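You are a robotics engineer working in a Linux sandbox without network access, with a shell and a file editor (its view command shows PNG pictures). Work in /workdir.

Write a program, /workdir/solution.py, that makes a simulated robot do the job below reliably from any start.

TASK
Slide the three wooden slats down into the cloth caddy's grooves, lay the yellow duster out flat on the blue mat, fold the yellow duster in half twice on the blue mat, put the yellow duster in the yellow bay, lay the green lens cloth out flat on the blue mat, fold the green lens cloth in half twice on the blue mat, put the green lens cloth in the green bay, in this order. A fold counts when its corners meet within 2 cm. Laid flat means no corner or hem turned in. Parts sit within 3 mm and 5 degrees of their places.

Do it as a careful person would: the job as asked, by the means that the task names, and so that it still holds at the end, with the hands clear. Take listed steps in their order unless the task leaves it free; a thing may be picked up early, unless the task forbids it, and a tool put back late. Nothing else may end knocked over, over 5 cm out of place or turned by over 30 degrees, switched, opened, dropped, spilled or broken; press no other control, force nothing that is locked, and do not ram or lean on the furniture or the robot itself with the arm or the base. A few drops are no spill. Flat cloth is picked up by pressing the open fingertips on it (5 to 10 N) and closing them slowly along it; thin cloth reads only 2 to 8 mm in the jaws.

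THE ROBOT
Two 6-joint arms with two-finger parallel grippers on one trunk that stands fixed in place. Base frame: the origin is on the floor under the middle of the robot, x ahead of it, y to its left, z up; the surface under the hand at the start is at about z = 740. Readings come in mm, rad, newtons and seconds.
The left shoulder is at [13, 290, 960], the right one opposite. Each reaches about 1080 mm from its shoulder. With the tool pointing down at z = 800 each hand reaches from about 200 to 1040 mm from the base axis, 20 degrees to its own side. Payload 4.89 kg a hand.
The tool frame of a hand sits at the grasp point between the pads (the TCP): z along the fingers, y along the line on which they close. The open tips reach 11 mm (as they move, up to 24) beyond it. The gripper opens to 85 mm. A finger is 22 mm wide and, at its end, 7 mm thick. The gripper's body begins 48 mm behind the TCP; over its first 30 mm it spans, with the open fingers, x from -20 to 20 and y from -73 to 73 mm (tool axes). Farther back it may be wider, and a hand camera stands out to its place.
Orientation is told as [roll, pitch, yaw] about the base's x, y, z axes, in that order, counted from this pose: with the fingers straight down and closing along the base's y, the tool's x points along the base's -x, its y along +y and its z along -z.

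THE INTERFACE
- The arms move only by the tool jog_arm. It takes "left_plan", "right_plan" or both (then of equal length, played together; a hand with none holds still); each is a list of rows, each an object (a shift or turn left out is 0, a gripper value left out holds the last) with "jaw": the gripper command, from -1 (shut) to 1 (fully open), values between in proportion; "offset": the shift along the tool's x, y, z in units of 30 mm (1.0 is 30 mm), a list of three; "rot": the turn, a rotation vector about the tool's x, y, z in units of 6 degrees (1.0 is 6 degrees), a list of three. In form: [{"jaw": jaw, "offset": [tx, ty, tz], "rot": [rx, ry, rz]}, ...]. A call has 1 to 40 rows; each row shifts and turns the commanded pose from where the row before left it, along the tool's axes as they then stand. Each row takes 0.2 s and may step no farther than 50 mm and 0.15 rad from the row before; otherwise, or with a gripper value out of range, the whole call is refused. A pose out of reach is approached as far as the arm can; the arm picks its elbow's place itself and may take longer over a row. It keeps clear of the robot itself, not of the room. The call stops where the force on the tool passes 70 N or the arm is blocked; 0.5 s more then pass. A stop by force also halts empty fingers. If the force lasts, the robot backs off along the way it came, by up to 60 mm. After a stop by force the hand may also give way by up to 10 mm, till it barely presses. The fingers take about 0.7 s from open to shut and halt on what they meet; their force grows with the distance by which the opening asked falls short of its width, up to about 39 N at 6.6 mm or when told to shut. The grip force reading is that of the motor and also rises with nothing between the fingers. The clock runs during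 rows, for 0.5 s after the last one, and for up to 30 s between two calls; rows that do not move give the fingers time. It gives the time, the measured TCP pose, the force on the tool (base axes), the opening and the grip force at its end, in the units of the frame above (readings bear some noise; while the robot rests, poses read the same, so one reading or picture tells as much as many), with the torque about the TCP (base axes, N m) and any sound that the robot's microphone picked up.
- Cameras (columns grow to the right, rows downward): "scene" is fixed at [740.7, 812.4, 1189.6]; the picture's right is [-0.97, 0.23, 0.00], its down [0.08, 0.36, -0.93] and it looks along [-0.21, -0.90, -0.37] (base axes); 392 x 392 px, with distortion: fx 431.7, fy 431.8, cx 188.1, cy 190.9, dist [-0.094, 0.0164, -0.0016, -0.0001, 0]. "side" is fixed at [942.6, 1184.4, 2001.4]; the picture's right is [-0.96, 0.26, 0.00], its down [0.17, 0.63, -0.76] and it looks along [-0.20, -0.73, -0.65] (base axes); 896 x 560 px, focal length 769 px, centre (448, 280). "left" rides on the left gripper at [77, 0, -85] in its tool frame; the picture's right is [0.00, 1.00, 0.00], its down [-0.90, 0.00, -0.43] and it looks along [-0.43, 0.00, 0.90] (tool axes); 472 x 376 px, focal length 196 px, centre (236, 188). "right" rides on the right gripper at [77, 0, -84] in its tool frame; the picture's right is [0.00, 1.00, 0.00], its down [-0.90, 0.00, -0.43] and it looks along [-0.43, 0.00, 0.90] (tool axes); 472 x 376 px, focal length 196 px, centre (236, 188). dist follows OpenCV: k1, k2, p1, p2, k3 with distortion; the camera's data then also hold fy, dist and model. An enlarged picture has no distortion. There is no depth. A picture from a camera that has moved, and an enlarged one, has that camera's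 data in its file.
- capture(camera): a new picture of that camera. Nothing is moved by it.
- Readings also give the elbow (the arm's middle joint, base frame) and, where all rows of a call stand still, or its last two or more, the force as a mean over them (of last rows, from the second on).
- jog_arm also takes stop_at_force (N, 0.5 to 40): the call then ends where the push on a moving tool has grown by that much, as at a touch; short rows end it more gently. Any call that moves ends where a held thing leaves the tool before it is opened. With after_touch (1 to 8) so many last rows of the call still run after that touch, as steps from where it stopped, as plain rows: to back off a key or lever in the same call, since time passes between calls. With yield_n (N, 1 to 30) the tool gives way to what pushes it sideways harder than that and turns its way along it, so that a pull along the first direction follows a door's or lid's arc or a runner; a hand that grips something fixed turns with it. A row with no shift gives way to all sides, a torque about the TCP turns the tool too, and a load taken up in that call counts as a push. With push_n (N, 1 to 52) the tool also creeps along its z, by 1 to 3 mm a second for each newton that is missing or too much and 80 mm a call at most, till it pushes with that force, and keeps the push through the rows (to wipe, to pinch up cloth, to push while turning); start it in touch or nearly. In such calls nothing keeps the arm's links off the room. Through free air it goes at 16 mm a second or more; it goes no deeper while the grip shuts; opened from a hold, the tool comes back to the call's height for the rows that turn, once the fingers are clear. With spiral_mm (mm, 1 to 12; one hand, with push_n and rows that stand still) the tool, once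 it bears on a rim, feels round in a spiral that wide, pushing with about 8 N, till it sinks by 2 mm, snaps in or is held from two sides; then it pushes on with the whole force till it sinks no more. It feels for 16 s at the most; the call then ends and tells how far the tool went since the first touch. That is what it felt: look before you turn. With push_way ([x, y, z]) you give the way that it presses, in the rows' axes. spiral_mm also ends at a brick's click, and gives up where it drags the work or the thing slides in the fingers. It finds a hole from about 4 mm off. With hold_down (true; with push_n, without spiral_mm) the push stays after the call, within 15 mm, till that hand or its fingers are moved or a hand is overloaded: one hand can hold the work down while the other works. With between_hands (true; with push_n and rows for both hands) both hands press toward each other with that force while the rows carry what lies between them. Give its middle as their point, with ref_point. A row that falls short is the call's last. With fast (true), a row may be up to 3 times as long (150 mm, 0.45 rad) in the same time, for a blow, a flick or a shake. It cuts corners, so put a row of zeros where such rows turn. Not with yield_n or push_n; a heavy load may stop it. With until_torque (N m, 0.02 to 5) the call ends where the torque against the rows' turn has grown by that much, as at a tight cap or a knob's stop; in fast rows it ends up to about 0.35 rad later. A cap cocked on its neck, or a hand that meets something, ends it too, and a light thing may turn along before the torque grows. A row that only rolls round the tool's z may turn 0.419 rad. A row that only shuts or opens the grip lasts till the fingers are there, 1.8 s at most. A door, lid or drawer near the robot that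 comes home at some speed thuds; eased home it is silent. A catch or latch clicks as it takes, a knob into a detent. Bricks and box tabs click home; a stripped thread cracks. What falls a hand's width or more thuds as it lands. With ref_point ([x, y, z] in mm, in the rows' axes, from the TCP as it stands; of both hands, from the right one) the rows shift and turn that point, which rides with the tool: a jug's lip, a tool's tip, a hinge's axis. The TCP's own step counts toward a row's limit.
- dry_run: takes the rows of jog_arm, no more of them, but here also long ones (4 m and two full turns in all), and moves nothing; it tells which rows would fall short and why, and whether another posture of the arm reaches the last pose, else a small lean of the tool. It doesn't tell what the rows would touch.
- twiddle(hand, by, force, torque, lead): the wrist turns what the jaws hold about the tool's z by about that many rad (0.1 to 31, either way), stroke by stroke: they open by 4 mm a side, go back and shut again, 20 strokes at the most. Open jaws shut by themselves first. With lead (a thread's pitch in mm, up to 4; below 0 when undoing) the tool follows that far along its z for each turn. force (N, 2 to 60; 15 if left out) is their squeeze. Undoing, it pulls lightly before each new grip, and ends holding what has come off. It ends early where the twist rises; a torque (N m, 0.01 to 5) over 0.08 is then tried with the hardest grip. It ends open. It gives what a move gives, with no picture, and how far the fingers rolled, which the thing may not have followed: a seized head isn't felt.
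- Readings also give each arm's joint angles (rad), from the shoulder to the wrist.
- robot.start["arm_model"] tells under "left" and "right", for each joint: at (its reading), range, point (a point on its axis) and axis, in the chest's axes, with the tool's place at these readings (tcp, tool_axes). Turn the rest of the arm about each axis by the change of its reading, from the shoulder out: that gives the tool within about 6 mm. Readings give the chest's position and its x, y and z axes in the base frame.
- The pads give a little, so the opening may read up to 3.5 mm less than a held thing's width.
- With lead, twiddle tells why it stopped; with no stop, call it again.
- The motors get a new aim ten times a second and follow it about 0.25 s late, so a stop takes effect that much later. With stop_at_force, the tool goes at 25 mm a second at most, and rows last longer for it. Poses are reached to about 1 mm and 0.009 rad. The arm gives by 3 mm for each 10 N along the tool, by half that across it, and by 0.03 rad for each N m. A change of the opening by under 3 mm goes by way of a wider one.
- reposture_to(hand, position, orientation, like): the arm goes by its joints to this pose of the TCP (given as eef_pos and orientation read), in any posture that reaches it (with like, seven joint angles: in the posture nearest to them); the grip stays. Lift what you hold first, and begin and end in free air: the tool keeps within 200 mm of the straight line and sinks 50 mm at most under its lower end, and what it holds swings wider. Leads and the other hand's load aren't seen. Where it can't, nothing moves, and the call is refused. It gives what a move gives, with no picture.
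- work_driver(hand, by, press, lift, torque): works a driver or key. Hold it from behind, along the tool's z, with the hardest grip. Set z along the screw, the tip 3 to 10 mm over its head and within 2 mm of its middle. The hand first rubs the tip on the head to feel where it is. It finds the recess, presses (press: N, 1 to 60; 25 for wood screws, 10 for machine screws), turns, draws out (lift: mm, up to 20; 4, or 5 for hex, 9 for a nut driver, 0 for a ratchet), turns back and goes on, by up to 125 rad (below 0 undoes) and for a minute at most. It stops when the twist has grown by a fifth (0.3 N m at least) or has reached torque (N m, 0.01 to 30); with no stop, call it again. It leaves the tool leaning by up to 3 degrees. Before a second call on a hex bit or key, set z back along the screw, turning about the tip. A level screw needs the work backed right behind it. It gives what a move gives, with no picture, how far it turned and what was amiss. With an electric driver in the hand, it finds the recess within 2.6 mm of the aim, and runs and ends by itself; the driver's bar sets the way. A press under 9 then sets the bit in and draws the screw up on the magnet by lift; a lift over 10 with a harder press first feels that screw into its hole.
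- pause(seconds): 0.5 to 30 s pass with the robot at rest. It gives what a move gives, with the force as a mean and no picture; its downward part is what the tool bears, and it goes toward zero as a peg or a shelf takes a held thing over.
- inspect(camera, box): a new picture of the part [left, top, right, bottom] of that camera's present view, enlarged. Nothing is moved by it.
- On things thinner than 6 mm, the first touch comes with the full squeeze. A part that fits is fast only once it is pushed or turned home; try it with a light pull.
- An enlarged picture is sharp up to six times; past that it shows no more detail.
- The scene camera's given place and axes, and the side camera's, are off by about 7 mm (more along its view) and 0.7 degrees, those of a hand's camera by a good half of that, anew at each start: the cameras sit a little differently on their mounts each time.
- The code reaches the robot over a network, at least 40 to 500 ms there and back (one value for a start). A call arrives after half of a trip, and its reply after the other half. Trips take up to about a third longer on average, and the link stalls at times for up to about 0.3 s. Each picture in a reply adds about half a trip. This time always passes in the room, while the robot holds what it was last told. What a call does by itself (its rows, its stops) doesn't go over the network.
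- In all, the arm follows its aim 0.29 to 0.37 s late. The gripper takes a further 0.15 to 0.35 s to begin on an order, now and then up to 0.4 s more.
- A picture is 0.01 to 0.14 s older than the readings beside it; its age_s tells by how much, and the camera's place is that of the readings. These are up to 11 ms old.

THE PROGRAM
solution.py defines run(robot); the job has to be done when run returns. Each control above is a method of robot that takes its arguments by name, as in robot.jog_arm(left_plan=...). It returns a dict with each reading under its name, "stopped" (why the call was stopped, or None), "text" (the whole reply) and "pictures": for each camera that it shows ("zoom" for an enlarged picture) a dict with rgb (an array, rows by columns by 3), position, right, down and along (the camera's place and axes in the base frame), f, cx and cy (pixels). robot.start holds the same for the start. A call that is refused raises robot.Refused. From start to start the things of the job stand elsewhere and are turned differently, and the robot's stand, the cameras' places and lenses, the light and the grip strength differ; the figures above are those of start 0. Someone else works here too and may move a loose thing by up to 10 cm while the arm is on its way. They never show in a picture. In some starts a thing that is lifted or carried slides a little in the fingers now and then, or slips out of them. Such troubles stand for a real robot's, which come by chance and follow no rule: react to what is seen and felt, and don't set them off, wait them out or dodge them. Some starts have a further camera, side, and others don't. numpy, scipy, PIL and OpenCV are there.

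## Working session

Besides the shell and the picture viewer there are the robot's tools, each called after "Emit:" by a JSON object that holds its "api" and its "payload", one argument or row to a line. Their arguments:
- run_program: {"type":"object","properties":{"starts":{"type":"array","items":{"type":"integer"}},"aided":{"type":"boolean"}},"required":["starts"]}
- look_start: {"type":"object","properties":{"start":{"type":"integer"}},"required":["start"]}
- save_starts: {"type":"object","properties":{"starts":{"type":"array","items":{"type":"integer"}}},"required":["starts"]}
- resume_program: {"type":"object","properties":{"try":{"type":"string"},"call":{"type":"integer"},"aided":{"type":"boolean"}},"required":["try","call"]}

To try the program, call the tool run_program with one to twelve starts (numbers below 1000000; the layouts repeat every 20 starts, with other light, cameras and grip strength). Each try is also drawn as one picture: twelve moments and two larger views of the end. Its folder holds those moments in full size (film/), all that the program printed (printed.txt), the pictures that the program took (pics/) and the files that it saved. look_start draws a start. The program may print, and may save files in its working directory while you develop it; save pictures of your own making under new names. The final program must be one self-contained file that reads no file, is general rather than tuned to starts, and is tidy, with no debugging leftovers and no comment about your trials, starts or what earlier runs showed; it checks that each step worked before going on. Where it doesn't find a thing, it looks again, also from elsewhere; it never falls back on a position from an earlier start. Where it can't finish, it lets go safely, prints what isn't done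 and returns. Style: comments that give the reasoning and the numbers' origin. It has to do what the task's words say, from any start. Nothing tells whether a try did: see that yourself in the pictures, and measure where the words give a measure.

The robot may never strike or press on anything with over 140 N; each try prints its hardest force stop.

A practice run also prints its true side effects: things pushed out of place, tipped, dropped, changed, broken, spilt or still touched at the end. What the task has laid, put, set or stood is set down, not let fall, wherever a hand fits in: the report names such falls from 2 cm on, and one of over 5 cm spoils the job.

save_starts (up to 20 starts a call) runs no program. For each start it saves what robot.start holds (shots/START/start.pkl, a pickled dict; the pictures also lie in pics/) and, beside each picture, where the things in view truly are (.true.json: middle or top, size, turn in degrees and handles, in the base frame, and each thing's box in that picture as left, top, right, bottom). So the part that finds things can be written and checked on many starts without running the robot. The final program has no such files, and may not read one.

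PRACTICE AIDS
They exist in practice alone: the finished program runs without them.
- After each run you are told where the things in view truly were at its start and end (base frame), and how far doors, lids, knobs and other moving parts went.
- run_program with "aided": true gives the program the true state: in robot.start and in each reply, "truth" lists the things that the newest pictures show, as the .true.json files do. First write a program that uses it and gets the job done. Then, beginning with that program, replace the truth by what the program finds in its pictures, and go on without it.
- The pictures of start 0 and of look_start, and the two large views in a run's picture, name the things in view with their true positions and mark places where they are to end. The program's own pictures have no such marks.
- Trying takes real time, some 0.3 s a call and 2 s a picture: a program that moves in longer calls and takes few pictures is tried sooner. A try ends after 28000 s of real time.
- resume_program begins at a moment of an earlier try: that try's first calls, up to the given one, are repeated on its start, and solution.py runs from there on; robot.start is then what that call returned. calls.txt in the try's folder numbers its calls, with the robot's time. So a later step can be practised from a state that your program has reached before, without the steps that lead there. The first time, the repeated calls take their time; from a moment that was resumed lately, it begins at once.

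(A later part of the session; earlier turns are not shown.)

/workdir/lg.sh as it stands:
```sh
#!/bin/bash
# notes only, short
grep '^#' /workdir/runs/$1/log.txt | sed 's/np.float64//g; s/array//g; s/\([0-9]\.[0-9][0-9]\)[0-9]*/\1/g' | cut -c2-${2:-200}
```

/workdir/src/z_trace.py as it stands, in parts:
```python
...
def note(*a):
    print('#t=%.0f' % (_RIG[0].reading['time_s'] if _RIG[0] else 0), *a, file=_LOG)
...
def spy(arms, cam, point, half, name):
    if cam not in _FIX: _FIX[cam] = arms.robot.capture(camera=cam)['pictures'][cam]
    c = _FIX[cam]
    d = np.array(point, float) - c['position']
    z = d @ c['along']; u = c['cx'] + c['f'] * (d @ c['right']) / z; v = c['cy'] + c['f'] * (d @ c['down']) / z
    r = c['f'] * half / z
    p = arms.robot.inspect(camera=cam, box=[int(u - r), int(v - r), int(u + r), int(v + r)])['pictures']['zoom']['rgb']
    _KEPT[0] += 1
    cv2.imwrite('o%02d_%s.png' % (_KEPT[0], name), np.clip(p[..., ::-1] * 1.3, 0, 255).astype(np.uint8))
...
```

Emit:
{"api": "run_program", "payload": {
  "starts": [0,4,12,1,5,17,2,10,18,3,11,19],
  "aided": true
}}

```text
start 0: the program ran to its end; ended at 1138 s after 525 calls; force stops 0; side effects: none; picture: runs/023_start0/film.png
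truly, at the start (base frame, mm): cloth caddy middle [635.0, -200.0, 760.0], turned -90.0 degrees; caddy slat middle [497.0, 8.0, 763.0], turned -134.0 degrees; caddy slat middle [701.0, 105.0, 763.0], turned 88.0 degrees; caddy slat middle [633.0, 29.0, 763.0], turned 88.0 degrees; yellow duster middle [554.0, 263.0, 754.0]; blue mat top [670.0, 100.0, 740.0], turned 90.0 degrees; yellow bay top [541.0, -200.0, 744.0], turned 0.0 degrees; green lens cloth middle [592.0, -436.0, 756.0]; green bay top [729.0, -200.0, 744.0], turned 0.0 degrees
truly, at the end (base frame, mm): cloth caddy middle [630.0, -194.0, 760.0], turned -90.0 degrees; caddy slat middle [630.0, -195.0, 767.0], turned 90.0 degrees; caddy slat middle [819.0, -193.0, 767.0], turned 90.0 degrees; caddy slat middle [443.0, -195.0, 767.0], turned 90.0 degrees; yellow duster middle [549.0, -211.0, 760.0]; blue mat top [670.0, 100.0, 740.0], turned 90.0 degrees; yellow bay top [536.0, -195.0, 744.0], turned 0.0 degrees; green lens cloth middle [730.0, -203.0, 761.0]; green bay top [724.0, -194.0, 744.0], turned 0.0 degrees

start 4: the program ran to its end; ended at 494 s after 267 calls; force stops 0; side effects: yellow wiper is still touched; picture: runs/023_start4/film.png
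truly, at the start (base frame, mm): cloth caddy middle [426.0, -172.0, 760.0], turned -91.0 degrees; caddy slat middle [611.0, 11.0, 763.0], turned 10.0 degrees; caddy slat middle [298.0, 120.0, 763.0], turned 83.0 degrees; caddy slat middle [531.0, 108.0, 763.0], turned 174.0 degrees; yellow duster middle [354.0, 265.0, 755.0]; blue mat top [470.0, 100.0, 740.0], turned 90.0 degrees; yellow bay top [332.0, -170.0, 744.0], turned -1.0 degrees; green lens cloth middle [392.0, -437.0, 756.0]; green bay top [520.0, -173.0, 744.0], turned -1.0 degrees
truly, at the end (base frame, mm): cloth caddy middle [425.0, -172.0, 760.0], turned -91.0 degrees; caddy slat middle [613.0, -175.0, 767.0], turned -91.0 degrees; caddy slat middle [298.0, 120.0, 763.0], turned 83.0 degrees; caddy slat middle [513.0, 34.0, 746.0], turned 140.0 degrees; yellow duster middle [675.0, 295.0, 822.0]; blue mat top [470.0, 100.0, 740.0], turned 90.0 degrees; yellow bay top [331.0, -171.0, 744.0], turned -1.0 degrees; green lens cloth middle [392.0, -437.0, 756.0]; green bay top [519.0, -174.0, 744.0], turned -1.0 degrees; red t-shirt middle [556.0, 581.0, 774.0]; orange t-shirt middle [773.0, 592.0, 771.0]
EXC Refused('-11 is not a number from 0 to 392')

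start 12: the program ran to its end; ended at 950 s after 465 calls; force stops 0; side effects: none; picture: runs/023_start12/film.png
truly, at the start (base frame, mm): cloth caddy middle [435.0, -200.0, 760.0], turned -90.0 degrees; caddy slat middle [285.0, 35.0, 763.0], turned 94.0 degrees; caddy slat middle [549.0, 11.0, 763.0], turned -114.0 degrees; caddy slat middle [419.0, 45.0, 763.0], turned -109.0 degrees; yellow duster middle [354.0, 263.0, 754.0]; blue mat top [470.0, 100.0, 740.0], turned 90.0 degrees; yellow bay top [341.0, -200.0, 744.0], turned 0.0 degrees; green lens cloth middle [392.0, -437.0, 756.0]; green bay top [529.0, -200.0, 744.0], turned 0.0 degrees
truly, at the end (base frame, mm): cloth caddy middle [436.0, -197.0, 760.0], turned -90.0 degrees; caddy slat middle [249.0, -196.0, 767.0], turned -90.0 degrees; caddy slat middle [436.0, -197.0, 767.0], turned 90.0 degrees; caddy slat middle [625.0, -198.0, 767.0], turned 90.0 degrees; yellow duster middle [355.0, -201.0, 760.0]; blue mat top [470.0, 100.0, 740.0], turned 90.0 degrees; yellow bay top [342.0, -196.0, 744.0], turned 0.0 degrees; green lens cloth middle [550.0, -221.0, 760.0]; green bay top [530.0, -197.0, 744.0], turned 0.0 degrees; red t-shirt middle [556.0, 581.0, 774.0]

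start 1: the program ran to its end; ended at 946 s after 443 calls; force stops 0; side effects: none; picture: runs/023_start1/film.png
truly, at the start (base frame, mm): cloth caddy middle [675.0, -200.0, 760.0], turned -91.0 degrees; caddy slat middle [531.0, 82.0, 763.0], turned -120.0 degrees; caddy slat middle [659.0, 37.0, 763.0], turned -116.0 degrees; caddy slat middle [820.0, 39.0, 763.0], turned -131.0 degrees; yellow duster middle [605.0, 215.0, 756.0]; blue mat top [720.0, 50.0, 740.0], turned 90.0 degrees; yellow bay top [581.0, -199.0, 744.0], turned -1.0 degrees; green lens cloth middle [642.0, -486.0, 756.0]; green bay top [769.0, -201.0, 744.0], turned -1.0 degrees
truly, at the end (base frame, mm): cloth caddy middle [676.0, -193.0, 760.0], turned -91.0 degrees; caddy slat middle [676.0, -193.0, 767.0], turned 90.0 degrees; caddy slat middle [864.0, -195.0, 767.0], turned 89.0 degrees; caddy slat middle [488.0, -190.0, 767.0], turned 90.0 degrees; yellow duster middle [582.0, -195.0, 752.0]; blue mat top [720.0, 50.0, 740.0], turned 90.0 degrees; yellow bay top [582.0, -192.0, 744.0], turned -1.0 degrees; green lens cloth middle [781.0, -191.0, 759.0]; green bay top [770.0, -194.0, 744.0], turned -1.0 degrees

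start 5: the program ran to its end; ended at 276 s after 148 calls; force stops 0; side effects: yellow wiper is still touched; picture: runs/023_start5/film.png
truly, at the start (base frame, mm): cloth caddy middle [421.0, -184.0, 760.0], turned -91.0 degrees; caddy slat middle [308.0, 53.0, 763.0], turned 140.0 degrees; caddy slat middle [407.0, 28.0, 763.0], turned -91.0 degrees; caddy slat middle [490.0, 63.0, 763.0], turned 104.0 degrees; yellow duster middle [354.0, 263.0, 754.0]; blue mat top [470.0, 100.0, 740.0], turned 90.0 degrees; yellow bay top [327.0, -182.0, 744.0], turned -1.0 degrees; green lens cloth middle [392.0, -437.0, 756.0]; green bay top [515.0, -186.0, 744.0], turned -1.0 degrees
truly, at the end (base frame, mm): cloth caddy middle [421.0, -182.0, 760.0], turned -91.0 degrees; caddy slat middle [421.0, -182.0, 767.0], turned 89.0 degrees; caddy slat middle [233.0, -178.0, 767.0], turned 89.0 degrees; caddy slat middle [609.0, -187.0, 767.0], turned 89.0 degrees; yellow duster middle [635.0, 63.0, 820.0]; blue mat top [470.0, 100.0, 740.0], turned 90.0 degrees; yellow bay top [327.0, -180.0, 744.0], turned -1.0 degrees; green lens cloth middle [392.0, -437.0, 756.0]; green bay top [515.0, -184.0, 744.0], turned -1.0 degrees
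EXC Refused('-51 is not a number from 0 to 392')

start 17: the program ran to its end; ended at 250 s after 131 calls; force stops 0; side effects: yellow wiper is still touched; picture: runs/023_start17/film.png
truly, at the start (base frame, mm): cloth caddy middle [452.0, -163.0, 760.0], turned -89.0 degrees; caddy slat middle [340.0, 86.0, 763.0], turned -90.0 degrees; caddy slat middle [421.0, 128.0, 763.0], turned 117.0 degrees; caddy slat middle [571.0, 24.0, 763.0], turned -26.0 degrees; yellow duster middle [355.0, 267.0, 759.0]; blue mat top [470.0, 100.0, 740.0], turned 90.0 degrees; yellow bay top [358.0, -165.0, 744.0], turned 1.0 degrees; green lens cloth middle [392.0, -437.0, 756.0]; green bay top [546.0, -161.0, 744.0], turned 1.0 degrees
truly, at the end (base frame, mm): cloth caddy middle [453.0, -160.0, 760.0], turned -89.0 degrees; caddy slat middle [266.0, -165.0, 767.0], turned 92.0 degrees; caddy slat middle [454.0, -160.0, 767.0], turned 91.0 degrees; caddy slat middle [641.0, -155.0, 767.0], turned -89.0 degrees; yellow duster middle [637.0, 92.0, 821.0]; blue mat top [470.0, 100.0, 740.0], turned 90.0 degrees; yellow bay top [359.0, -162.0, 744.0], turned 1.0 degrees; green lens cloth middle [392.0, -437.0, 756.0]; green bay top [547.0, -157.0, 744.0], turned 1.0 degrees; orange t-shirt middle [773.0, 593.0, 771.0]; red t-shirt middle [556.0, 581.0, 774.0]
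EXC Refused('-45 is not a number from 0 to 392')

start 2: the program ran to its end; ended at 640 s after 306 calls; force stops 0; side effects: yellow wiper is still touched; picture: runs/023_start2/film.png
truly, at the start (base frame, mm): cloth caddy middle [540.0, -180.0, 760.0], turned -89.0 degrees; caddy slat middle [426.0, 74.0, 763.0], turned -88.0 degrees; caddy slat middle [481.0, 123.0, 763.0], turned 89.0 degrees; caddy slat middle [565.0, 75.0, 763.0], turned 111.0 degrees; yellow duster middle [454.0, 266.0, 756.0]; blue mat top [570.0, 100.0, 740.0], turned 90.0 degrees; yellow bay top [446.0, -182.0, 744.0], turned 1.0 degrees; green lens cloth middle [492.0, -437.0, 756.0]; green bay top [634.0, -179.0, 744.0], turned 1.0 degrees
truly, at the end (base frame, mm): cloth caddy middle [541.0, -176.0, 760.0], turned -89.0 degrees; caddy slat middle [541.0, -176.0, 767.0], turned 91.0 degrees; caddy slat middle [352.0, -178.0, 767.0], turned -89.0 degrees; caddy slat middle [729.0, -173.0, 767.0], turned 91.0 degrees; yellow duster middle [651.0, 66.0, 822.0]; blue mat top [570.0, 100.0, 740.0], turned 90.0 degrees; yellow bay top [447.0, -177.0, 744.0], turned 1.0 degrees; green lens cloth middle [492.0, -437.0, 756.0]; green bay top [635.0, -174.0, 744.0], turned 1.0 degrees
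EXC Refused('-32 is not a number from 0 to 392')

start 10: the program ran to its end; ended at 199 s after 112 calls; force stops 0; side effects: yellow wiper is still touched; picture: runs/023_start10/film.png
truly, at the start (base frame, mm): cloth caddy middle [498.0, -216.0, 760.0], turned -89.0 degrees; caddy slat middle [599.0, -83.0, 763.0], turned -1.0 degrees; caddy slat middle [323.0, 125.0, 763.0], turned -115.0 degrees; caddy slat middle [503.0, 83.0, 763.0], turned 148.0 degrees; yellow duster middle [409.0, 218.0, 759.0]; blue mat top [520.0, 50.0, 740.0], turned 90.0 degrees; yellow bay top [404.0, -217.0, 744.0], turned 1.0 degrees; green lens cloth middle [442.0, -487.0, 756.0]; green bay top [592.0, -215.0, 744.0], turned 1.0 degrees
truly, at the end (base frame, mm): cloth caddy middle [501.0, -212.0, 760.0], turned -90.0 degrees; caddy slat middle [501.0, -213.0, 767.0], turned -89.0 degrees; caddy slat middle [313.0, -215.0, 767.0], turned 90.0 degrees; caddy slat middle [689.0, -211.0, 767.0], turned 90.0 degrees; yellow duster middle [658.0, 38.0, 822.0]; blue mat top [520.0, 50.0, 740.0], turned 90.0 degrees; yellow bay top [407.0, -213.0, 744.0], turned 0.0 degrees; green lens cloth middle [442.0, -487.0, 756.0]; green bay top [595.0, -211.0, 744.0], turned 0.0 degrees; red t-shirt middle [606.0, 531.0, 774.0]; orange t-shirt middle [823.0, 543.0, 771.0]
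EXC Refused('-44 is not a number from 0 to 392')

start 18: the program ran to its end; ended at 520 s after 279 calls; force stops 0; side effects: yellow wiper is still touched; picture: runs/023_start18/film.png
truly, at the start (base frame, mm): cloth caddy middle [565.0, -237.0, 760.0], turned -88.0 degrees; caddy slat middle [463.0, -9.0, 763.0], turned -53.0 degrees; caddy slat middle [578.0, 35.0, 763.0], turned -81.0 degrees; caddy slat middle [702.0, -34.0, 763.0], turned -48.0 degrees; yellow duster middle [504.0, 213.0, 754.0]; blue mat top [620.0, 50.0, 740.0], turned 90.0 degrees; yellow bay top [471.0, -240.0, 744.0], turned 2.0 degrees; green lens cloth middle [542.0, -486.0, 756.0]; green bay top [659.0, -234.0, 744.0], turned 2.0 degrees
truly, at the end (base frame, mm): cloth caddy middle [564.0, -235.0, 760.0], turned -88.0 degrees; caddy slat middle [564.0, -236.0, 767.0], turned -88.0 degrees; caddy slat middle [376.0, -243.0, 767.0], turned -88.0 degrees; caddy slat middle [752.0, -229.0, 767.0], turned -88.0 degrees; yellow duster middle [686.0, 97.0, 819.0]; blue mat top [620.0, 50.0, 740.0], turned 90.0 degrees; yellow bay top [470.0, -239.0, 744.0], turned 2.0 degrees; green lens cloth middle [542.0, -486.0, 756.0]; green bay top [658.0, -232.0, 744.0], turned 2.0 degrees; red t-shirt middle [706.0, 532.0, 774.0]
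EXC Refused('-8 is not a number from 0 to 392')

start 3: the program ran to its end; ended at 778 s after 329 calls; force stops 0; side effects: none; picture: runs/023_start3/film.png
truly, at the start (base frame, mm): cloth caddy middle [460.0, -223.0, 760.0], turned -89.0 degrees; caddy slat middle [342.0, 32.0, 763.0], turned 82.0 degrees; caddy slat middle [452.0, 9.0, 763.0], turned -101.0 degrees; caddy slat middle [613.0, -10.0, 763.0], turned -82.0 degrees; yellow duster middle [404.0, 213.0, 754.0]; blue mat top [520.0, 50.0, 740.0], turned 90.0 degrees; yellow bay top [366.0, -225.0, 744.0], turned 1.0 degrees; green lens cloth middle [442.0, -487.0, 756.0]; green bay top [554.0, -222.0, 744.0], turned 1.0 degrees
truly, at the end (base frame, mm): cloth caddy middle [458.0, -221.0, 760.0], turned -89.0 degrees; caddy slat middle [457.0, -221.0, 767.0], turned -89.0 degrees; caddy slat middle [646.0, -218.0, 767.0], turned 91.0 degrees; caddy slat middle [269.0, -223.0, 767.0], turned -89.0 degrees; yellow duster middle [372.0, -249.0, 777.0]; blue mat top [520.0, 50.0, 740.0], turned 90.0 degrees; yellow bay top [364.0, -222.0, 744.0], turned 1.0 degrees; green lens cloth middle [544.0, -220.0, 753.0]; green bay top [552.0, -219.0, 744.0], turned 1.0 degrees; red t-shirt middle [606.0, 531.0, 774.0]

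start 11: the program ran to its end; ended at 324 s after 168 calls; force stops 0; side effects: yellow wiper is still touched; picture: runs/023_start11/film.png
truly, at the start (base frame, mm): cloth caddy middle [485.0, -200.0, 760.0], turned -90.0 degrees; caddy slat middle [332.0, 123.0, 763.0], turned -132.0 degrees; caddy slat middle [459.0, 46.0, 763.0], turned -90.0 degrees; caddy slat middle [548.0, 18.0, 763.0], turned -54.0 degrees; yellow duster middle [407.0, 263.0, 756.0]; blue mat top [520.0, 100.0, 740.0], turned 90.0 degrees; yellow bay top [391.0, -200.0, 744.0], turned 0.0 degrees; green lens cloth middle [442.0, -437.0, 756.0]; green bay top [579.0, -200.0, 744.0], turned 0.0 degrees
truly, at the end (base frame, mm): cloth caddy middle [485.0, -196.0, 760.0], turned -90.0 degrees; caddy slat middle [673.0, -197.0, 767.0], turned 90.0 degrees; caddy slat middle [484.0, -196.0, 767.0], turned 90.0 degrees; caddy slat middle [297.0, -196.0, 767.0], turned -90.0 degrees; yellow duster middle [684.0, 139.0, 821.0]; blue mat top [520.0, 100.0, 740.0], turned 90.0 degrees; yellow bay top [391.0, -195.0, 744.0], turned 0.0 degrees; green lens cloth middle [442.0, -437.0, 756.0]; green bay top [579.0, -196.0, 744.0], turned 0.0 degrees; red t-shirt middle [606.0, 581.0, 774.0]; orange t-shirt middle [823.0, 593.0, 771.0]
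EXC Refused('-29 is not a number from 0 to 392')

start 19: the program ran to its end; ended at 601 s after 316 calls; force stops 0; side effects: yellow wiper is still touched; picture: runs/023_start19/film.png
truly, at the start (base frame, mm): cloth caddy middle [435.0, -250.0, 760.0], turned -90.0 degrees; caddy slat middle [303.0, 49.0, 763.0], turned 48.0 degrees; caddy slat middle [403.0, -38.0, 763.0], turned -82.0 degrees; caddy slat middle [496.0, -25.0, 763.0], turned -73.0 degrees; yellow duster middle [356.0, 213.0, 755.0]; blue mat top [470.0, 50.0, 740.0], turned 90.0 degrees; yellow bay top [341.0, -250.0, 744.0], turned 0.0 degrees; green lens cloth middle [392.0, -487.0, 756.0]; green bay top [529.0, -250.0, 744.0], turned 0.0 degrees
truly, at the end (base frame, mm): cloth caddy middle [436.0, -245.0, 760.0], turned -91.0 degrees; caddy slat middle [436.0, -245.0, 767.0], turned -91.0 degrees; caddy slat middle [249.0, -244.0, 785.0], turned -90.0 degrees; caddy slat middle [624.0, -247.0, 767.0], turned -91.0 degrees; yellow duster middle [662.0, 77.0, 820.0]; blue mat top [470.0, 50.0, 740.0], turned 90.0 degrees; yellow bay top [342.0, -244.0, 744.0], turned -1.0 degrees; green lens cloth middle [392.0, -487.0, 756.0]; green bay top [530.0, -246.0, 744.0], turned -1.0 degrees; red t-shirt middle [556.0, 531.0, 774.0]; orange t-shirt middle [773.0, 543.0, 771.0]
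EXC Refused('-87 is not a number from 0 to 392')
```

```bash
cd /workdir; python3 - <<'E'
p='src/z_trace.py'; s=open(p).read()
s=s.replace("""    p = arms.robot.inspect(camera=cam, box=[int(u - r), int(v - r), int(u + r), int(v + r)])['pictures']['zoom']['rgb']
""","""    H, W = c['rgb'].shape[:2]; r = min(r, 150); u = np.clip(u, r + 1, W - r - 1); v = np.clip(v, r + 1, H - r - 1)
    try: p = arms.robot.inspect(camera=cam, box=[int(u - r), int(v - r), int(u + r), int(v + r)])['pictures']['zoom']['rgb']
    except Exception as e: return note('spy', repr(e))
""")
open(p,'w').write(s)
E
for n in 0 12 1 3; do echo == $n; ./lg.sh 023_start$n 150 | grep -E "outline|FLAT|TROUBLE|fold[12]|stow|INBAY|TRUE|SLIP|pinched|NO PLAN" | awk '{printf "%s%s", ($2=="pinched"||$2=="outline"||$2~/fold/)?" | ":"\n", $0}' | cut -c1-260; echo; done
```

```text
== 0

t=130 SLATS DONE ['X'] {'stow': 'X'}
t=140 pic 1 TRUE d[131 146 151 168 201 220] z[12  1  1 12] top 58.0 | t=140 outline None 0.35 [173.2 174.3 191.7 191.4] [23.3 26.2  0.8 54.1] [17.1 21.6 44.1 46.6] 3 19 | t=155 pinched [2.9, 2.5] [2.9, 2.5]
t=183 pic 2 TRUE d[203 246 264 274 341 358] z[1 1 1 1] top 27.0 | t=183 outline face up 0.80 [259.  215.9 267.3 247.1] [ 2.1 10.   5.5  0.7] [11.   2.9  2.9 13. ] 5 6 | t=198 pinched [1.7, 2.0] [1.2, 2.0]
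t=203 SLIP [0.0, 2.0]
t=219 pic 3 TRUE d[ 36 154 254 279 346 358] z[-7 12 17  5] top 26.0 | t=219 outline None 0.44 [147.  240.4 202.8 376.8] [  1.1   2.   29.8 134.7] [ 12.4  25.  122.5 123.2] 21 30 | t=232 pinched [0.1, 3.8] [0.1, 3.8]
t=247 pic 4 TRUE d[ 13 163 263 266 362 367] z[-4  9  1 12] top 25.0 | t=247 outline None 0.43 [144.8 268.3 120.7 371.2] [ 2.7 26.5 27.3 64.7] [26.8 24.  57.4 53.6] 28 26 | t=260 pinched [2.9] [2.9]
t=279 pic 5 TRUE d[ 81 153 195 238 240 244] z[11 17  5  2] top 41.0 | t=279 outline face up 0.39 [178.4 163.9 165.6 244.5] [12.5 51.2  1.5 10. ] [43.7 44.8 17.6  9.8] 5 24 | t=294 pinched [1.9, 2.5] [1.9, 2.5]
t=321 pic 6 TRUE d[236 249 271 276 334 392] z[4 1 4 1] top 20.0 | t=321 outline face up 0.92 [263.6 265.5 271.2 273. ] [ 2.7 35.4  1.7  2.6] [30.4 23.5  1.2  1.7] 1 5 | t=337 pinched [2.0, 2.0] [2.0, 2.0]
t=355 pic 7 TRUE d[193 201 265 269 309 353] z[11  9  1 13] top 27.0 | t=355 outline face down 0.76 [223.5 261.9 203.3 276.5] [ 3.7 15.3  4.1  1.2] [6.8 9.4 1.3 2.5] 8 9 | t=369 pinched [2.6, 2.3] [2.6, 2.3]
t=391 pic 8 TRUE d[252 258 263 270 360 378] z[2 1 1 4] top 28.0 | t=391 outline face up 0.92 [272.1 248.5 274.7 251.3] [5.3 1.9 1.5 1.1] [3.  3.7 2.3 3.7] 5 2 | t=405 pinched [2.4, 2.4] [2.4, 2.4]
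t=419 pic 9 TRUE d[220 232 273 273 348 361] z[ 9  1  5 13] top 13.0 | t=419 outline face down 0.84 [229.7 273.9 229.7 271.6] [2.4 1.7 3.9 1.1] [2.2 2.5 1.4 1.1] 3 2 | t=433 pinched [1.7, 2.7] [1.7, 2.7]
t=456 pic 10 TRUE d[260 274 274 276 381 385] z[1 1 1 1] top 12.0 | t=456 outline face up 0.99 [276.3 273.5 262.7 271. ] [5.7 1.7 3.5 2. ] [2.4 2.4 2.7 1.3] 4 2
t=478 pic 11 TRUE d[267 273 274 275 380 389] z[1 2 1 2] top 8.0 | t=478 outline face up 0.98 [272.8 270.2 267.4 270.1] [4.5 2.8 1.  2.4] [1.8 1.4 2.7 1.9] 5 2
t=478 FLAT | t=495 pinched [2.5, 2.4] [2.5, 2.4]
t=516 pic 15 TRUE d[134 138 273 276 305 308] z[6 1 1 5] top 10.0 | t=516 fold1 0.50 [135.7 273.8 135.7 275.1] [1.7 2.4 1.8 1.1] [1.3 1.5 1.3 1.2] 1 1 | t=531 pinched [2.5, 4.2] [2.5, 4.2]
t=553 pic 19 TRUE d[130 135 137 147 188 200] z[17 14 19 15] top 33.0 | t=553 fold2 0.28 [132.7 171.2 158.  140.5] [ 0.9  2.  34.9  6.4] [ 1.1 24.7 32.1  4.3] 5 11
t=553 stow X -0.00 {'left': -2.22e-16} {'left': 0.0} -1.57 {'left': 0.0} | t=567 pinched [2.0] [2.0]
t=589 INBAY TRUE d[115 123 134 136 155 200] z[ 9 13 20 11] top 67.0
t=600 pic 25 TRUE d[ 52  84 200 207 220 231] z[ 1 21  1  9] top 56.0 | t=600 outline None 0.27 [130.2 243.8 131.5 225.8] [ 9.4 59.3 45.9 27.2] [51.8 51.4 39.3 34.4] 5 23 | t=614 pinched [2.1] [2.1]
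t=637 pic 26 TRUE d[ 54  66 293 316 318 350] z[1 1 2 3] top 33.0 | t=637 outline face up 0.37 [328.7  58.7 392.4 158.8] [  4.9   3.6  17.6 100.5] [10.5 15.5 85.4 91. ] 20 36 | t=655 pinched [2.3, 3.3] [2.3, 3.3]
t=681 pic 27 TRUE d[ 45  55 291 314 323 351] z[ 4 12  3  4] top 26.0 | t=681 outline face up 0.37 [180.6 310.1 103.7 333.8] [ 4.4 88.6 73.6  5.5] [81.6 76.3 67.5 14.7] 13 24 | t=696 pinched [2.2, 3.4] [2.2, 3.4]
t=723 pic 28 TRUE d[ 80  98 220 279 281 320] z[2 1 8 1] top 29.0 | t=723 outline face up 0.32 [106.2 217.2 134.4 305.2] [ 3.8 26.4 11.7  4.5] [23.7 18.8 14.1 27.6] 19 31 | t=738 pinched [2.2] [2.2]
t=757 pic 29 TRUE d[126 132 154 211 220 223] z[ 1  1 14 11] top 45.0 | t=757 outline face up 0.34 [130.  228.  137.2 206.9] [ 8.3 15.9  2.1 45.3] [10.4  8.6 38.7 36.5] 4 22 | t=769 pinched [3.5, 0.0] [3.5, 0.0]
t=781 pic 30 TRUE d[140 144 147 206 209 237] z[11  1 14  4] top 35.0 | t=781 outline None 0.33 [127.4 220.5 122.9 236. ] [29.1  3.7  0.1 49.8] [26.3 22.8 45.6 36.7] 25 20 | t=795 pinched [3.9, 1.6] [1.6, 1.6]
t=828 pic 31 TRUE d[ 89 244 263 273 312 381] z[ 6  1  2 15] top 26.0 | t=828 outline face up 0.65 [268.  191.2 306.6 266.2] [  8.    5.5 100.2   4.6] [ 2.2 90.1 94.8  3.6] 3 18 | t=846 pinched [2.3, 1.9] [2.3, 1.9]
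t=868 pic 32 TRUE d[220 264 271 275 343 384] z[2 1 1 9] top 13.0 | t=868 outline face up 0.94 [267.6 271.1 264.9 268.3] [40.8  5.2  3.7  0.5] [27.3  2.1  7.6 32.2] 2 2 | t=882 pinched [2.0, 1.5] [2.0, 1.5]
t=896 pic 33 TRUE d[214 221 253 255 319 350] z[ 7 13  1  8] top 17.0 | t=896 outline face down 0.78 [269.8 220.3 271.6 212.2] [ 4.7  2.6 12.1  2.3] [2.3 4.3 2.  9.4] 3 4 | t=910 pinched [2.5, 2.9] [2.5, 2.9]
t=933 pic 34 TRUE d[247 262 263 267 365 369] z[9 4 8 8] top 17.0 | t=933 outline face up 0.94 [269.1 263.5 274.3 255.4] [2.8 3.5 8.  6.6] [1.9 4.6 3.8 4.2] 2 2 | t=946 pinched [2.5, 2.5] [2.5, 2.5]
t=961 pic 35 TRUE d[195 229 271 275 333 357] z[ 1  7  5 10] top 20.0 | t=961 outline face down 0.82 [232.7 271.7 216.5 273.1] [ 2.9  3.5 10.5  3.1] [2.4 8.  2.2 1.2] 3 5 | t=973 pinched [2.7, 3.5] [2.7, 3.5]
t=997 pic 36 TRUE d[ 81 135 193 245 249 261] z[14  1  8 15] top 38.0 | t=997 outline face up 0.41 [162.  289.6 147.6 265.3] [ 1.9 71.3 74.7 14.6] [64.6 64.2 66.9  9. ] 12 18 | t=1012 pinched [3.5] [3.5]
t=1028 TROUBLE it couldn't be laid flat
t=1031 pic 37 TRUE d[ 26  78 252 272 272 287] z[ 1 10  1  8] top 39.0 | t=1046 pinched [3.3, 1.6] [3.3, 1.6]
t=1068 pic 41 TRUE d[135 136 160 200 217 229] z[11  1 23  1] top 38.0 | t=1068 fold2 0.34 [203.6 139.  217.7 142. ] [47.   1.8 13.2  0.7] [35.6 10.2 10.  43.3] 5 17 | t=1084 pinched [3.2, 3.5] [3.2, 3.4]
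t=1104 pic 45 TRUE d[104 121 129 175 180 194] z[30 30  1 11] top 38.0 | t=1104 fold2 0.27 [165.5 177.   99.2 150.6] [33.1 16.8  2.1  4.2] [27.  20.2 11.5 26. ] 28 22
t=1104 stow X 0.24 {'right': 2.22e-16} {'right': 0.0} -1.57 {'right': 0.0} | t=1119 pinched [2.6] [2.4]
t=1137 INBAY TRUE d[ 91 145 151 159 160 220] z[34 27 15 31] top 57.0

== 12

t=143 SLATS DONE ['X'] {'stow': 'X'}
t=153 pic 1 TRUE d[131 146 151 168 201 220] z[12  1  1 12] top 58.0 | t=153 outline None 0.35 [173.4 174.7 191.9 191.9] [23.3 26.3  0.6 54. ] [17.  21.6 43.9 46.4] 3 19 | t=167 pinched [3.2, 2.4] [2.8, 2.4]
t=194 pic 2 TRUE d[204 246 266 271 342 352] z[ 1  1 11  1] top 23.0 | t=194 outline face up 0.83 [277.7 207.  247.  270.5] [7.4 3.  1.7 1. ] [3.1 3.3 2.1 2.6] 4 12 | t=207 pinched [2.4, 2.5] [2.4, 2.5]
t=229 pic 3 TRUE d[244 268 269 275 371 376] z[1 1 5 6] top 20.0 | t=229 outline face up 0.94 [272.2 272.4 242.  276.2] [8.8 4.1 4.4 1.3] [4.4 1.4 2.2 7.2] 6 6 | t=243 pinched [2.3, 3.8] [2.3, 1.8]
t=257 pic 4 TRUE d[218 231 268 272 341 361] z[5 6 3 1] top 14.0 | t=257 outline face down 0.82 [271.8 227.4 273.9 222. ] [7.9 2.5 3.7 1.6] [7.8 2.2 2.6 1.6] 3 3 | t=269 pinched [3.0, 2.6] [2.5, 2.6]
t=291 pic 5 TRUE d[261 267 270 273 371 386] z[3 1 1 1] top 10.0 | t=291 outline face up 1.0 [274.8 272.1 274.8 269.3] [ 3.5  2.2 16.7  5.2] [1.3 4.7 8.1 2. ] 1 1 | t=304 pinched [1.9, 1.9] [1.9, 1.9]
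t=318 pic 6 TRUE d[217 222 272 274 346 355] z[ 1  7  6 10] top 17.0 | t=318 outline face down 0.84 [272.3 230.8 274.7 228.1] [ 5.5 10.2  3.3  0.5] [3.2 1.2 1.2 2.2] 2 1 | t=331 pinched [2.1, 2.5] [2.1, 2.5]
t=353 pic 7 TRUE d[259 273 273 274 379 384] z[10  1  3  4] top 14.0 | t=353 outline face up 0.98 [274.9 274.2 255.7 274.9] [2.9 2.9 3.7 1. ] [1.6 1.3 1.6 2.6] 3 4
t=372 pic 8 TRUE d[261 273 273 275 381 385] z[10  1  2  3] top 14.0 | t=372 outline face up 0.98 [274.6 274.6 258.1 275.1] [3.4 2.7 2.9 1. ] [1.8 1.2 1.3 3.2] 3 3
t=392 pic 9 TRUE d[262 271 273 276 380 385] z[10  1  3  3] top 14.0 | t=392 outline face up 0.99 [275.8 273.9 259.3 274.4] [3.2 3.  1.9 0.8] [1.6 1.3 1.3 2.6] 3 3
t=411 pic 10 TRUE d[263 272 273 277 381 386] z[11  1  3  4] top 14.0 | t=411 outline face up 0.99 [277.  273.6 260.6 274.1] [4.2 3.  2.2 0.4] [1.6 1.5 1.  2.5] 2 3
t=431 pic 11 TRUE d[262 272 273 278 381 385] z[11  1  3  5] top 14.0 | t=431 outline face up 0.99 [275.9 275.6 262.2 273.3] [4.4 2.6 3.2 0.6] [1.7 1.4 1.1 3.6] 1 3 | t=444 pinched [2.3, 2.2] [2.3, 2.2]
t=458 pic 12 TRUE d[225 226 276 277 357 357] z[ 9  6  1 14] top 14.0 | t=458 outline face down 0.85 [275.4 228.9 275.4 231.6] [1.6 2.8 3.7 1.6] [1.6 1.3 1.3 1. ] 2 1 | t=471 pinched [1.8, 2.4] [1.8, 2.4]
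t=489 TROUBLE it couldn't be laid flat
t=493 pic 13 TRUE d[260 272 273 276 375 389] z[1 1 1 5] top 9.0 | t=508 pinched [2.6, 3.4] [2.6, 2.9]
t=527 pic 17 TRUE d[134 136 274 278 304 309] z[ 1 22  1 10] top 22.0 | t=527 fold1 0.51 [136.5 279.7 136.5 275.6] [2.4 0.7 4.5 0.6] [1.  1.3 1.4 1.2] 1 1 | t=542 pinched [2.2, 3.4] [2.2, 3.3]
t=562 pic 21 TRUE d[130 133 135 152 187 202] z[16 10  7 13] top 32.0 | t=562 fold2 0.29 [132.3 182.5 168.6 137.2] [ 0.9  1.5 50.7  3.8] [ 1.1 40.  45.9  3.6] 4 18
t=562 stow X -0.03 {'left': 0.0} {'left': 0.0} -1.57 {'left': 0.0} | t=576 pinched [2.1] [2.1]
t=599 INBAY TRUE d[113 114 127 129 152 183] z[ 5 34  6 13] top 50.0
t=609 pic 27 TRUE d[ 52  83 200 207 220 231] z[ 1 21  1  9] top 56.0 | t=609 outline None 0.27 [129.7 241.7 136.1 226.3] [ 9.  60.1 46.2 29.4] [52.7 51.7 39.4 35.9] 4 23 | t=621 pinched [2.6] [2.6]
t=642 pic 28 TRUE d[129 145 196 234 239 268] z[ 1  1 16  2] top 27.0 | t=642 outline face up 0.46 [175.6 295.3 155.9 242.2] [45.7  4.8 79.1  4.4] [35.3 63.2 72.2 42.3] 5 29 | t=657 pinched [3.0, 10.1] [3.0, 10.4]
t=683 pic 29 TRUE d[113 184 251 251 289 290] z[ 1  7  2 18] top 26.0 | t=683 outline face up 0.57 [237.1 248.9 186.4 257.5] [105.2   4.4   3.8   1.9] [91.3  1.9  1.7 97.9] 4 15 | t=696 pinched [2.8, 6.1] [2.0, 2.0]
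t=719 pic 30 TRUE d[192 264 273 273 331 373] z[3 7 1 3] top 18.0 | t=719 outline face up 0.89 [273.9 244.6 272.3 271.8] [67.   0.3  5.   8.4] [52.3  1.1  2.2 59.1] 28 6 | t=734 pinched [2.5, 2.6] [2.5, 2.6]
t=760 pic 31 TRUE d[260 272 273 273 378 384] z[1 2 1 4] top 16.0 | t=760 outline face up 0.98 [265.6 272.7 271.1 272.7] [3.2 1.2 3.2 9.9] [2.1 4.7 2.5 1.6] 7 1 | t=775 pinched [1.8, 1.7] [1.8, 1.7]
t=790 pic 32 TRUE d[196 216 262 275 338 338] z[6 1 9 1] top 22.0 | t=790 outline face down 0.74 [207.2 266.8 199.2 274.8] [2.2 1.6 1.  8.4] [8.4 6.6 1.5 3.6] 9 3 | t=804 pinched [2.1, 1.4] [2.1, 1.4]
t=814 SLIP [2.1, 0.0]
t=823 pic 33 TRUE d[253 271 274 275 376 383] z[13  1  1  6] top 16.0 | t=823 outline None 0.95 [269.3 269.6 274.2 253.4] [0.3 2.8 1.9 2.4] [7.3 1.7 1.9 2. ] 3 3
t=838 TROUBLE a free move was stopped: a pose was out of reach
t=844 pic 34 TRUE d[250 272 272 274 371 384] z[1 1 1 6] top 14.0 | t=859 pinched [2.5, 2.6] [2.5, 2.6]
t=879 pic 38 TRUE d[135 136 275 276 306 308] z[4 2 1 6] top 14.0 | t=879 fold1 0.50 [134.8 272.6 134.7 276.6] [0.9 0.9 3.1 0.6] [2.  1.2 1.  1.5] 3 1 | t=893 pinched [4.2, 3.4] [2.5, 3.4]
t=914 pic 42 TRUE d[127 134 137 147 191 193] z[14 13  4 25] top 25.0 | t=914 fold2 0.26 [137.4 147.5 140.3 140.5] [2.7 2.2 7.7 5.6] [1.1 6.1 1.5 4.3] 1 2
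t=914 stow X -0.01 {'left': 0.0} {'left': 0.0} -1.57 {'left': 0.0} | t=928 pinched [3.9] [2.1]
t=949 INBAY TRUE d[101 125 157 158 183 204] z[ 5 10 10  5] top 65.0

== 1

t=150 SLATS DONE ['Y'] {'stow': 'X'}
t=161 pic 1 TRUE d[131 133 142 161 199 202] z[10  5  1 12] top 56.0 | t=161 outline None 0.33 [172.6 158.1 195.  183. ] [16.  35.1  1.2 55. ] [25.4 30.9 44.8 47.7] 5 20 | t=175 pinched [2.2, 4.3] [1.8, 4.3]
t=207 pic 2 TRUE d[194 236 244 271 324 340] z[ 1  1 16 10] top 26.0 | t=207 outline face up 0.77 [271.3 252.9 221.8 212.6] [ 3.7  9.8  3.8 18.6] [ 6.2  5.8 15.2 13.9] 23 13 | t=220 pinched [2.0, 1.9] [2.0, 1.9]
t=244 pic 3 TRUE d[266 266 271 274 377 384] z[4 1 1 1] top 13.0 | t=244 outline face up 0.98 [274.2 269.3 263.5 274.5] [0.9 6.3 5.6 4.1] [1.3 4.2 2.3 4.4] 5 3
t=247 pic 4 TRUE d[266 266 271 274 377 384] z[4 1 1 1] top 13.0 | t=247 outline face up 0.98 [274.  269.1 263.3 274.3] [0.8 5.8 5.7 4. ] [1.3 4.2 2.2 4.3] 5 3
t=250 pic 5 TRUE d[266 266 271 274 377 384] z[4 1 1 1] top 13.0 | t=250 outline face up 0.98 [274.  270.5 263.2 272.9] [2.2 6.4 5.7 4.1] [1.7 4.4 2.2 4.2] 5 3
t=253 pic 6 TRUE d[266 266 271 274 377 384] z[4 1 1 1] top 13.0 | t=253 outline face up 0.98 [274.  269.  263.3 274.2] [0.9 6.4 5.8 3.9] [1.3 4.2 2.  4.2] 5 3
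t=256 pic 7 TRUE d[266 266 271 274 377 384] z[4 1 1 1] top 13.0 | t=256 outline face up 0.98 [274.  270.4 263.2 272.8] [2.2 7.  5.6 3.9] [1.6 4.5 2.  4. ] 5 3 | t=270 pinched [2.2, 2.1] [2.2, 2.1]
t=285 pic 8 TRUE d[197 209 257 266 330 331] z[12 11 20 13] top 23.0 | t=285 outline face down 0.77 [217.5 266.7 220.1 268.8] [ 2.4  3.2 10.   8.1] [ 1.4 15.7  4.9  5.1] 5 1 | t=301 pinched [2.7, 2.5] [2.7, 2.5]
t=325 pic 9 TRUE d[270 271 272 274 383 386] z[ 1  1 11  3] top 11.0 | t=325 outline face up 0.99 [273.2 273.5 270.5 270.8] [1.6 3.9 1.7 1.9] [3.  2.2 1.9 1.9] 2 1
t=325 FLAT | t=340 pinched [2.6, 2.4] [2.6, 2.4]
t=359 pic 13 TRUE d[136 136 273 275 304 308] z[ 6  1 12  6] top 12.0 | t=359 fold1 0.51 [138.5 277.9 135.7 271.1] [0.1 5.6 2.1 1. ] [1.4 2.8 2.1 2. ] 2 2 | t=374 pinched [5.1, 3.1] [4.3, 3.1]
t=396 pic 17 TRUE d[131 135 137 139 191 192] z[14 13  5 21] top 21.0 | t=396 fold2 0.26 [138.7 141.  137.3 141. ] [2.2 2.8 1.8 2.4] [1.1 1.5 1.9 1.2] 2 2
t=396 stow X -0.00 {'left': 2.22e-16} {'left': 0.0} -1.58 {'left': 0.0} | t=409 pinched [4.9] [3.9]
t=432 INBAY TRUE d[131 133 138 142 192 193] z[16 13 13 15] top 30.0
t=443 pic 23 TRUE d[ 52  84 200 207 220 231] z[ 1 21  1  9] top 56.0 | t=443 outline None 0.27 [131.4 243.8 132.6 225.6] [ 9.5 59.8 45.8 28.3] [52.2 52.  39.3 35.4] 4 23 | t=455 pinched [2.6] [2.6]
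t=480 pic 24 TRUE d[ 13  37 346 347 354 354] z[1 1 1 1] top 30.0 | t=480 outline face up 0.38 [336.2 145.1 390.   93.5] [ 11.5   3.6 102.   49.6] [11.1 93.6 89.1 44.4] 7 22 | t=498 pinched [1.9, 1.6] [1.9, 1.6]
t=527 pic 25 TRUE d[112 121 247 252 276 316] z[ 7  3  1 12] top 27.0 | t=527 outline face up 0.54 [260.8 247.5 352.3 136.4] [ 10.1  14.6 125.5  16.1] [  7.4 111.  110.2  10.1] 5 38 | t=542 pinched [1.7, 2.1] [1.7, 2.1]
t=565 pic 26 TRUE d[221 246 268 269 350 358] z[1 1 1 4] top 29.0 | t=565 outline face up 0.86 [269.8 251.4 257.5 246.3] [ 2.7  5.8 27.5  1. ] [ 2.3 21.3 16.7  2.2] 11 3 | t=579 pinched [1.9, 1.7] [1.9, 1.7]
t=598 pic 27 TRUE d[181 187 245 272 310 324] z[ 1  1  7 11] top 29.0 | t=598 outline face down 0.67 [273.2 191.5 249.9 194.9] [10.2  5.5  0.8  4.6] [6.8 1.9 5.1 2.8] 6 6 | t=610 pinched [1.6, 0.0] [1.6, 0.0]
t=619 pic 28 TRUE d[179 185 248 266 308 322] z[ 1  1  8 11] top 28.0 | t=619 outline None 0.66 [262.2 186.3 252.1 199.5] [14.3  2.5  1.1  6.3] [12.5  2.6  3.8  3.4] 3 5 | t=631 pinched [1.9] [1.9]
t=641 SLIP [1.0]
t=652 pic 29 TRUE d[ 26 146 224 233 257 263] z[ 6  1 18 30] top 39.0 | t=652 outline face up 0.37 [ 80.4 252.8 186.6 308.1] [ 0.6 48.9 20.  73.2] [46.1 38.8 65.1 55.5] 14 28 | t=666 pinched [7.7, 3.8] [6.7, 2.0]
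t=691 pic 30 TRUE d[111 160 189 205 229 273] z[ 4 18  2 14] top 28.0 | t=691 outline face up 0.42 [274.8 313.4 147.7 229.9] [  9.3 187.4   0.8   8.3] [175.3 169.3   2.3   4.3] 6 33 | t=708 pinched [2.0, 4.9] [2.0, 4.9]
t=736 pic 31 TRUE d[165 174 191 247 262 301] z[ 1  2 27 21] top 43.0 | t=736 outline face up 0.59 [262.5 253.7 179.7 211.3] [ 1.6  7.2 37.2 34.3] [ 2.  28.3 30.6 28.4] 4 22 | t=751 pinched [2.6, 2.1] [2.6, 2.1]
t=775 pic 32 TRUE d[241 264 267 275 358 382] z[ 1  1 10  4] top 17.0 | t=775 outline face up 0.93 [271.4 266.  238.7 273.7] [5.1 3.5 2.1 1.3] [2.5 1.9 2.1 5. ] 5 9 | t=790 pinched [2.3, 1.9] [2.3, 1.9]
t=804 pic 33 TRUE d[194 206 270 272 337 337] z[ 3  7 11  1] top 18.0 | t=804 outline face down 0.74 [202.5 270.3 213.4 272.7] [ 0.9  0.6  0.5 20.8] [ 1.   2.   8.9 18.1] 3 3 | t=818 pinched [2.7, 2.6] [2.7, 2.6]
t=840 pic 34 TRUE d[266 270 272 273 378 387] z[1 1 4 1] top 9.0 | t=840 outline face up 0.98 [267.6 273.2 270.2 267.9] [2.3 2.  3.  4.7] [1.6 3.6 1.2 2.1] 4 2
t=840 FLAT | t=855 pinched [3.1, 2.3] [2.2, 1.9]
t=875 pic 38 TRUE d[127 128 272 274 295 307] z[1 4 6 2] top 23.0 | t=875 fold1 0.51 [137.7 286.2 135.  271.2] [ 7.4  3.2 12.4  6.6] [2.8 2.5 7.5 1.5] 2 4 | t=891 pinched [4.1, 4.5] [2.7, 4.5]
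t=912 pic 42 TRUE d[127 130 136 166 190 205] z[14 13  1  6] top 29.0 | t=912 fold2 0.29 [131.  187.2 169.5 139. ] [ 1.7  1.9 52.8  6.5] [ 0.9 41.8 47.9  4.8] 5 18
t=912 stow X 0.02 {'right': -4.44e-16} {'right': 0.0} -1.58 {'right': 0.0} | t=926 pinched [2.3] [2.3]
t=945 INBAY TRUE d[123 127 129 130 180 180] z[ 5 14 27  5] top 54.0

== 3

t=168 SLATS DONE ['Y'] {'stow': 'Y'}
t=181 pic 1 TRUE d[129 145 152 168 201 220] z[13  1  1 12] top 58.0 | t=181 outline None 0.35 [175.3 176.1 191.4 190.9] [23.  27.9  1.  53.5] [18.6 23.  43.4 46.1] 2 19 | t=201 pinched [2.6, 2.0] [2.5, 2.0]
t=231 pic 2 TRUE d[202 265 265 273 334 374] z[1 1 1 1] top 25.0 | t=231 outline face up 0.85 [273.3 202.7 269.  272.2] [12.5  3.6  1.1  1.1] [6.  3.2 2.1 1.7] 7 15 | t=250 pinched [2.7, 2.5] [2.7, 2.5]
t=277 pic 3 TRUE d[270 275 276 276 386 390] z[1 1 1 1] top 6.0 | t=277 outline face up 1.00 [273.2 272.2 273.2 272.2] [4.6 4.7 1.1 0.2] [2.8 2.1 3.7 1.3] 4 0
t=277 FLAT | t=293 pinched [2.4, 2.3] [2.4, 2.3]
t=316 pic 7 TRUE d[135 138 275 276 307 308] z[ 6  4  3 10] top 10.0 | t=316 fold1 0.50 [134.8 274.7 137.6 277.4] [1.2 1.1 1.7 1.7] [1.2 1.3 1.3 1.2] 1 1 | t=333 pinched [4.8, 3.2] [4.5, 3.2]
t=362 pic 11 TRUE d[135 137 137 138 192 195] z[14 13  6 17] top 17.0 | t=362 fold2 0.26 [140.3 139.3 140.3 137.9] [0.6 4.5 2.3 2.1] [2.  1.5 1.3 1. ] 2 1
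t=362 stow Y -0.00 {'left': 1.57} {'left': 0.0} -1.55 {'left': 0.0} | t=379 pinched [2.0] [2.0]
t=404 INBAY TRUE d[ 28 129 178 181 182 190] z[ 7 57 45 57] top 93.0
t=418 pic 17 TRUE d[ 52  83 200 207 220 231] z[ 1 21  1  9] top 56.0 | t=418 outline None 0.27 [130.2 242.8 134.1 226.8] [ 9.6 61.7 45.2 28.2] [54.2 53.3 38.5 35.3] 5 23 | t=432 pinched [1.8] [0.0]
t=444 pic 18 TRUE d[ 52  86 200 209 220 231] z[ 2 15  1  7] top 54.0 | t=444 outline None 0.28 [130.8 243.4 142.5 219.2] [ 9.2 57.6 52.1 25. ] [50.1 49.2 46.7 35.1] 4 23 | t=459 pinched [2.0] [2.0]
t=483 pic 19 TRUE d[ 48  83 287 316 330 349] z[ 1  1  7 12] top 28.0 | t=483 outline face up 0.37 [112.8 361.2 117.8 302.7] [26.8 27.1  0.3 74.8] [24.3 12.8 69.  66.3] 5 24 | t=499 pinched [2.0, 2.3] [2.0, 2.3]
t=529 pic 20 TRUE d[118 129 244 273 299 319] z[14  4 14  3] top 36.0 | t=529 outline face up 0.57 [253.1 240.9 354.1 152.9] [  4.5  10.1 108.3  24.5] [ 2.  96.2 89.1 16.6] 2 34 | t=545 pinched [2.0, 2.4] [2.0, 2.4]
t=571 pic 21 TRUE d[220 256 260 274 353 362] z[2 2 1 1] top 20.0 | t=571 outline face up 0.91 [272.  276.6 258.1 248.5] [ 3.   2.8 23.2 21.8] [ 2.  10.1 19.   7.5] 14 9 | t=589 pinched [1.9, 1.9] [1.9, 1.9]
t=606 pic 22 TRUE d[188 218 264 272 324 347] z[16 12 15 17] top 17.0 | t=606 outline face down 0.78 [230.1 279.3 194.1 271.2] [6.6 2.4 1.  1. ] [4.5 2.1 1.8 2.7] 5 7 | t=622 pinched [2.2, 2.5] [2.2, 2.5]
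t=647 pic 23 TRUE d[268 271 271 275 380 387] z[1 7 2 1] top 8.0 | t=647 outline face up 0.99 [267.6 273.6 275.8 268.1] [3.2 0.5 3.4 5.5] [3.5 2.4 2.6 1.7] 4 2
t=647 FLAT | t=663 pinched [2.2, 2.4] [2.2, 2.4]
t=684 pic 27 TRUE d[136 136 275 278 307 309] z[ 6 10  2  6] top 12.0 | t=684 fold1 0.51 [135.7 278.1 138.4 276.7] [1.  1.1 6.6 0.7] [2.  5.2 1.1 2.9] 2 1 | t=702 pinched [4.5, 3.7] [4.5, 2.9]
t=726 pic 31 TRUE d[135 138 138 139 193 196] z[14 12  5 11] top 18.0 | t=726 fold2 0.26 [139.4 140.1 136.6 140. ] [1.7 2.1 2.7 2.2] [1.2 1.3 2.1 2.6] 3 2
t=726 stow Y 4.44e-16 {'left': -1.57} {'left': 0.0} 4.73 {'left': 0.0} | t=746 pinched [5.3] [5.3]
t=776 INBAY TRUE d[103 131 133 138 169 185] z[ 5 12 12 18] top 37.0
```

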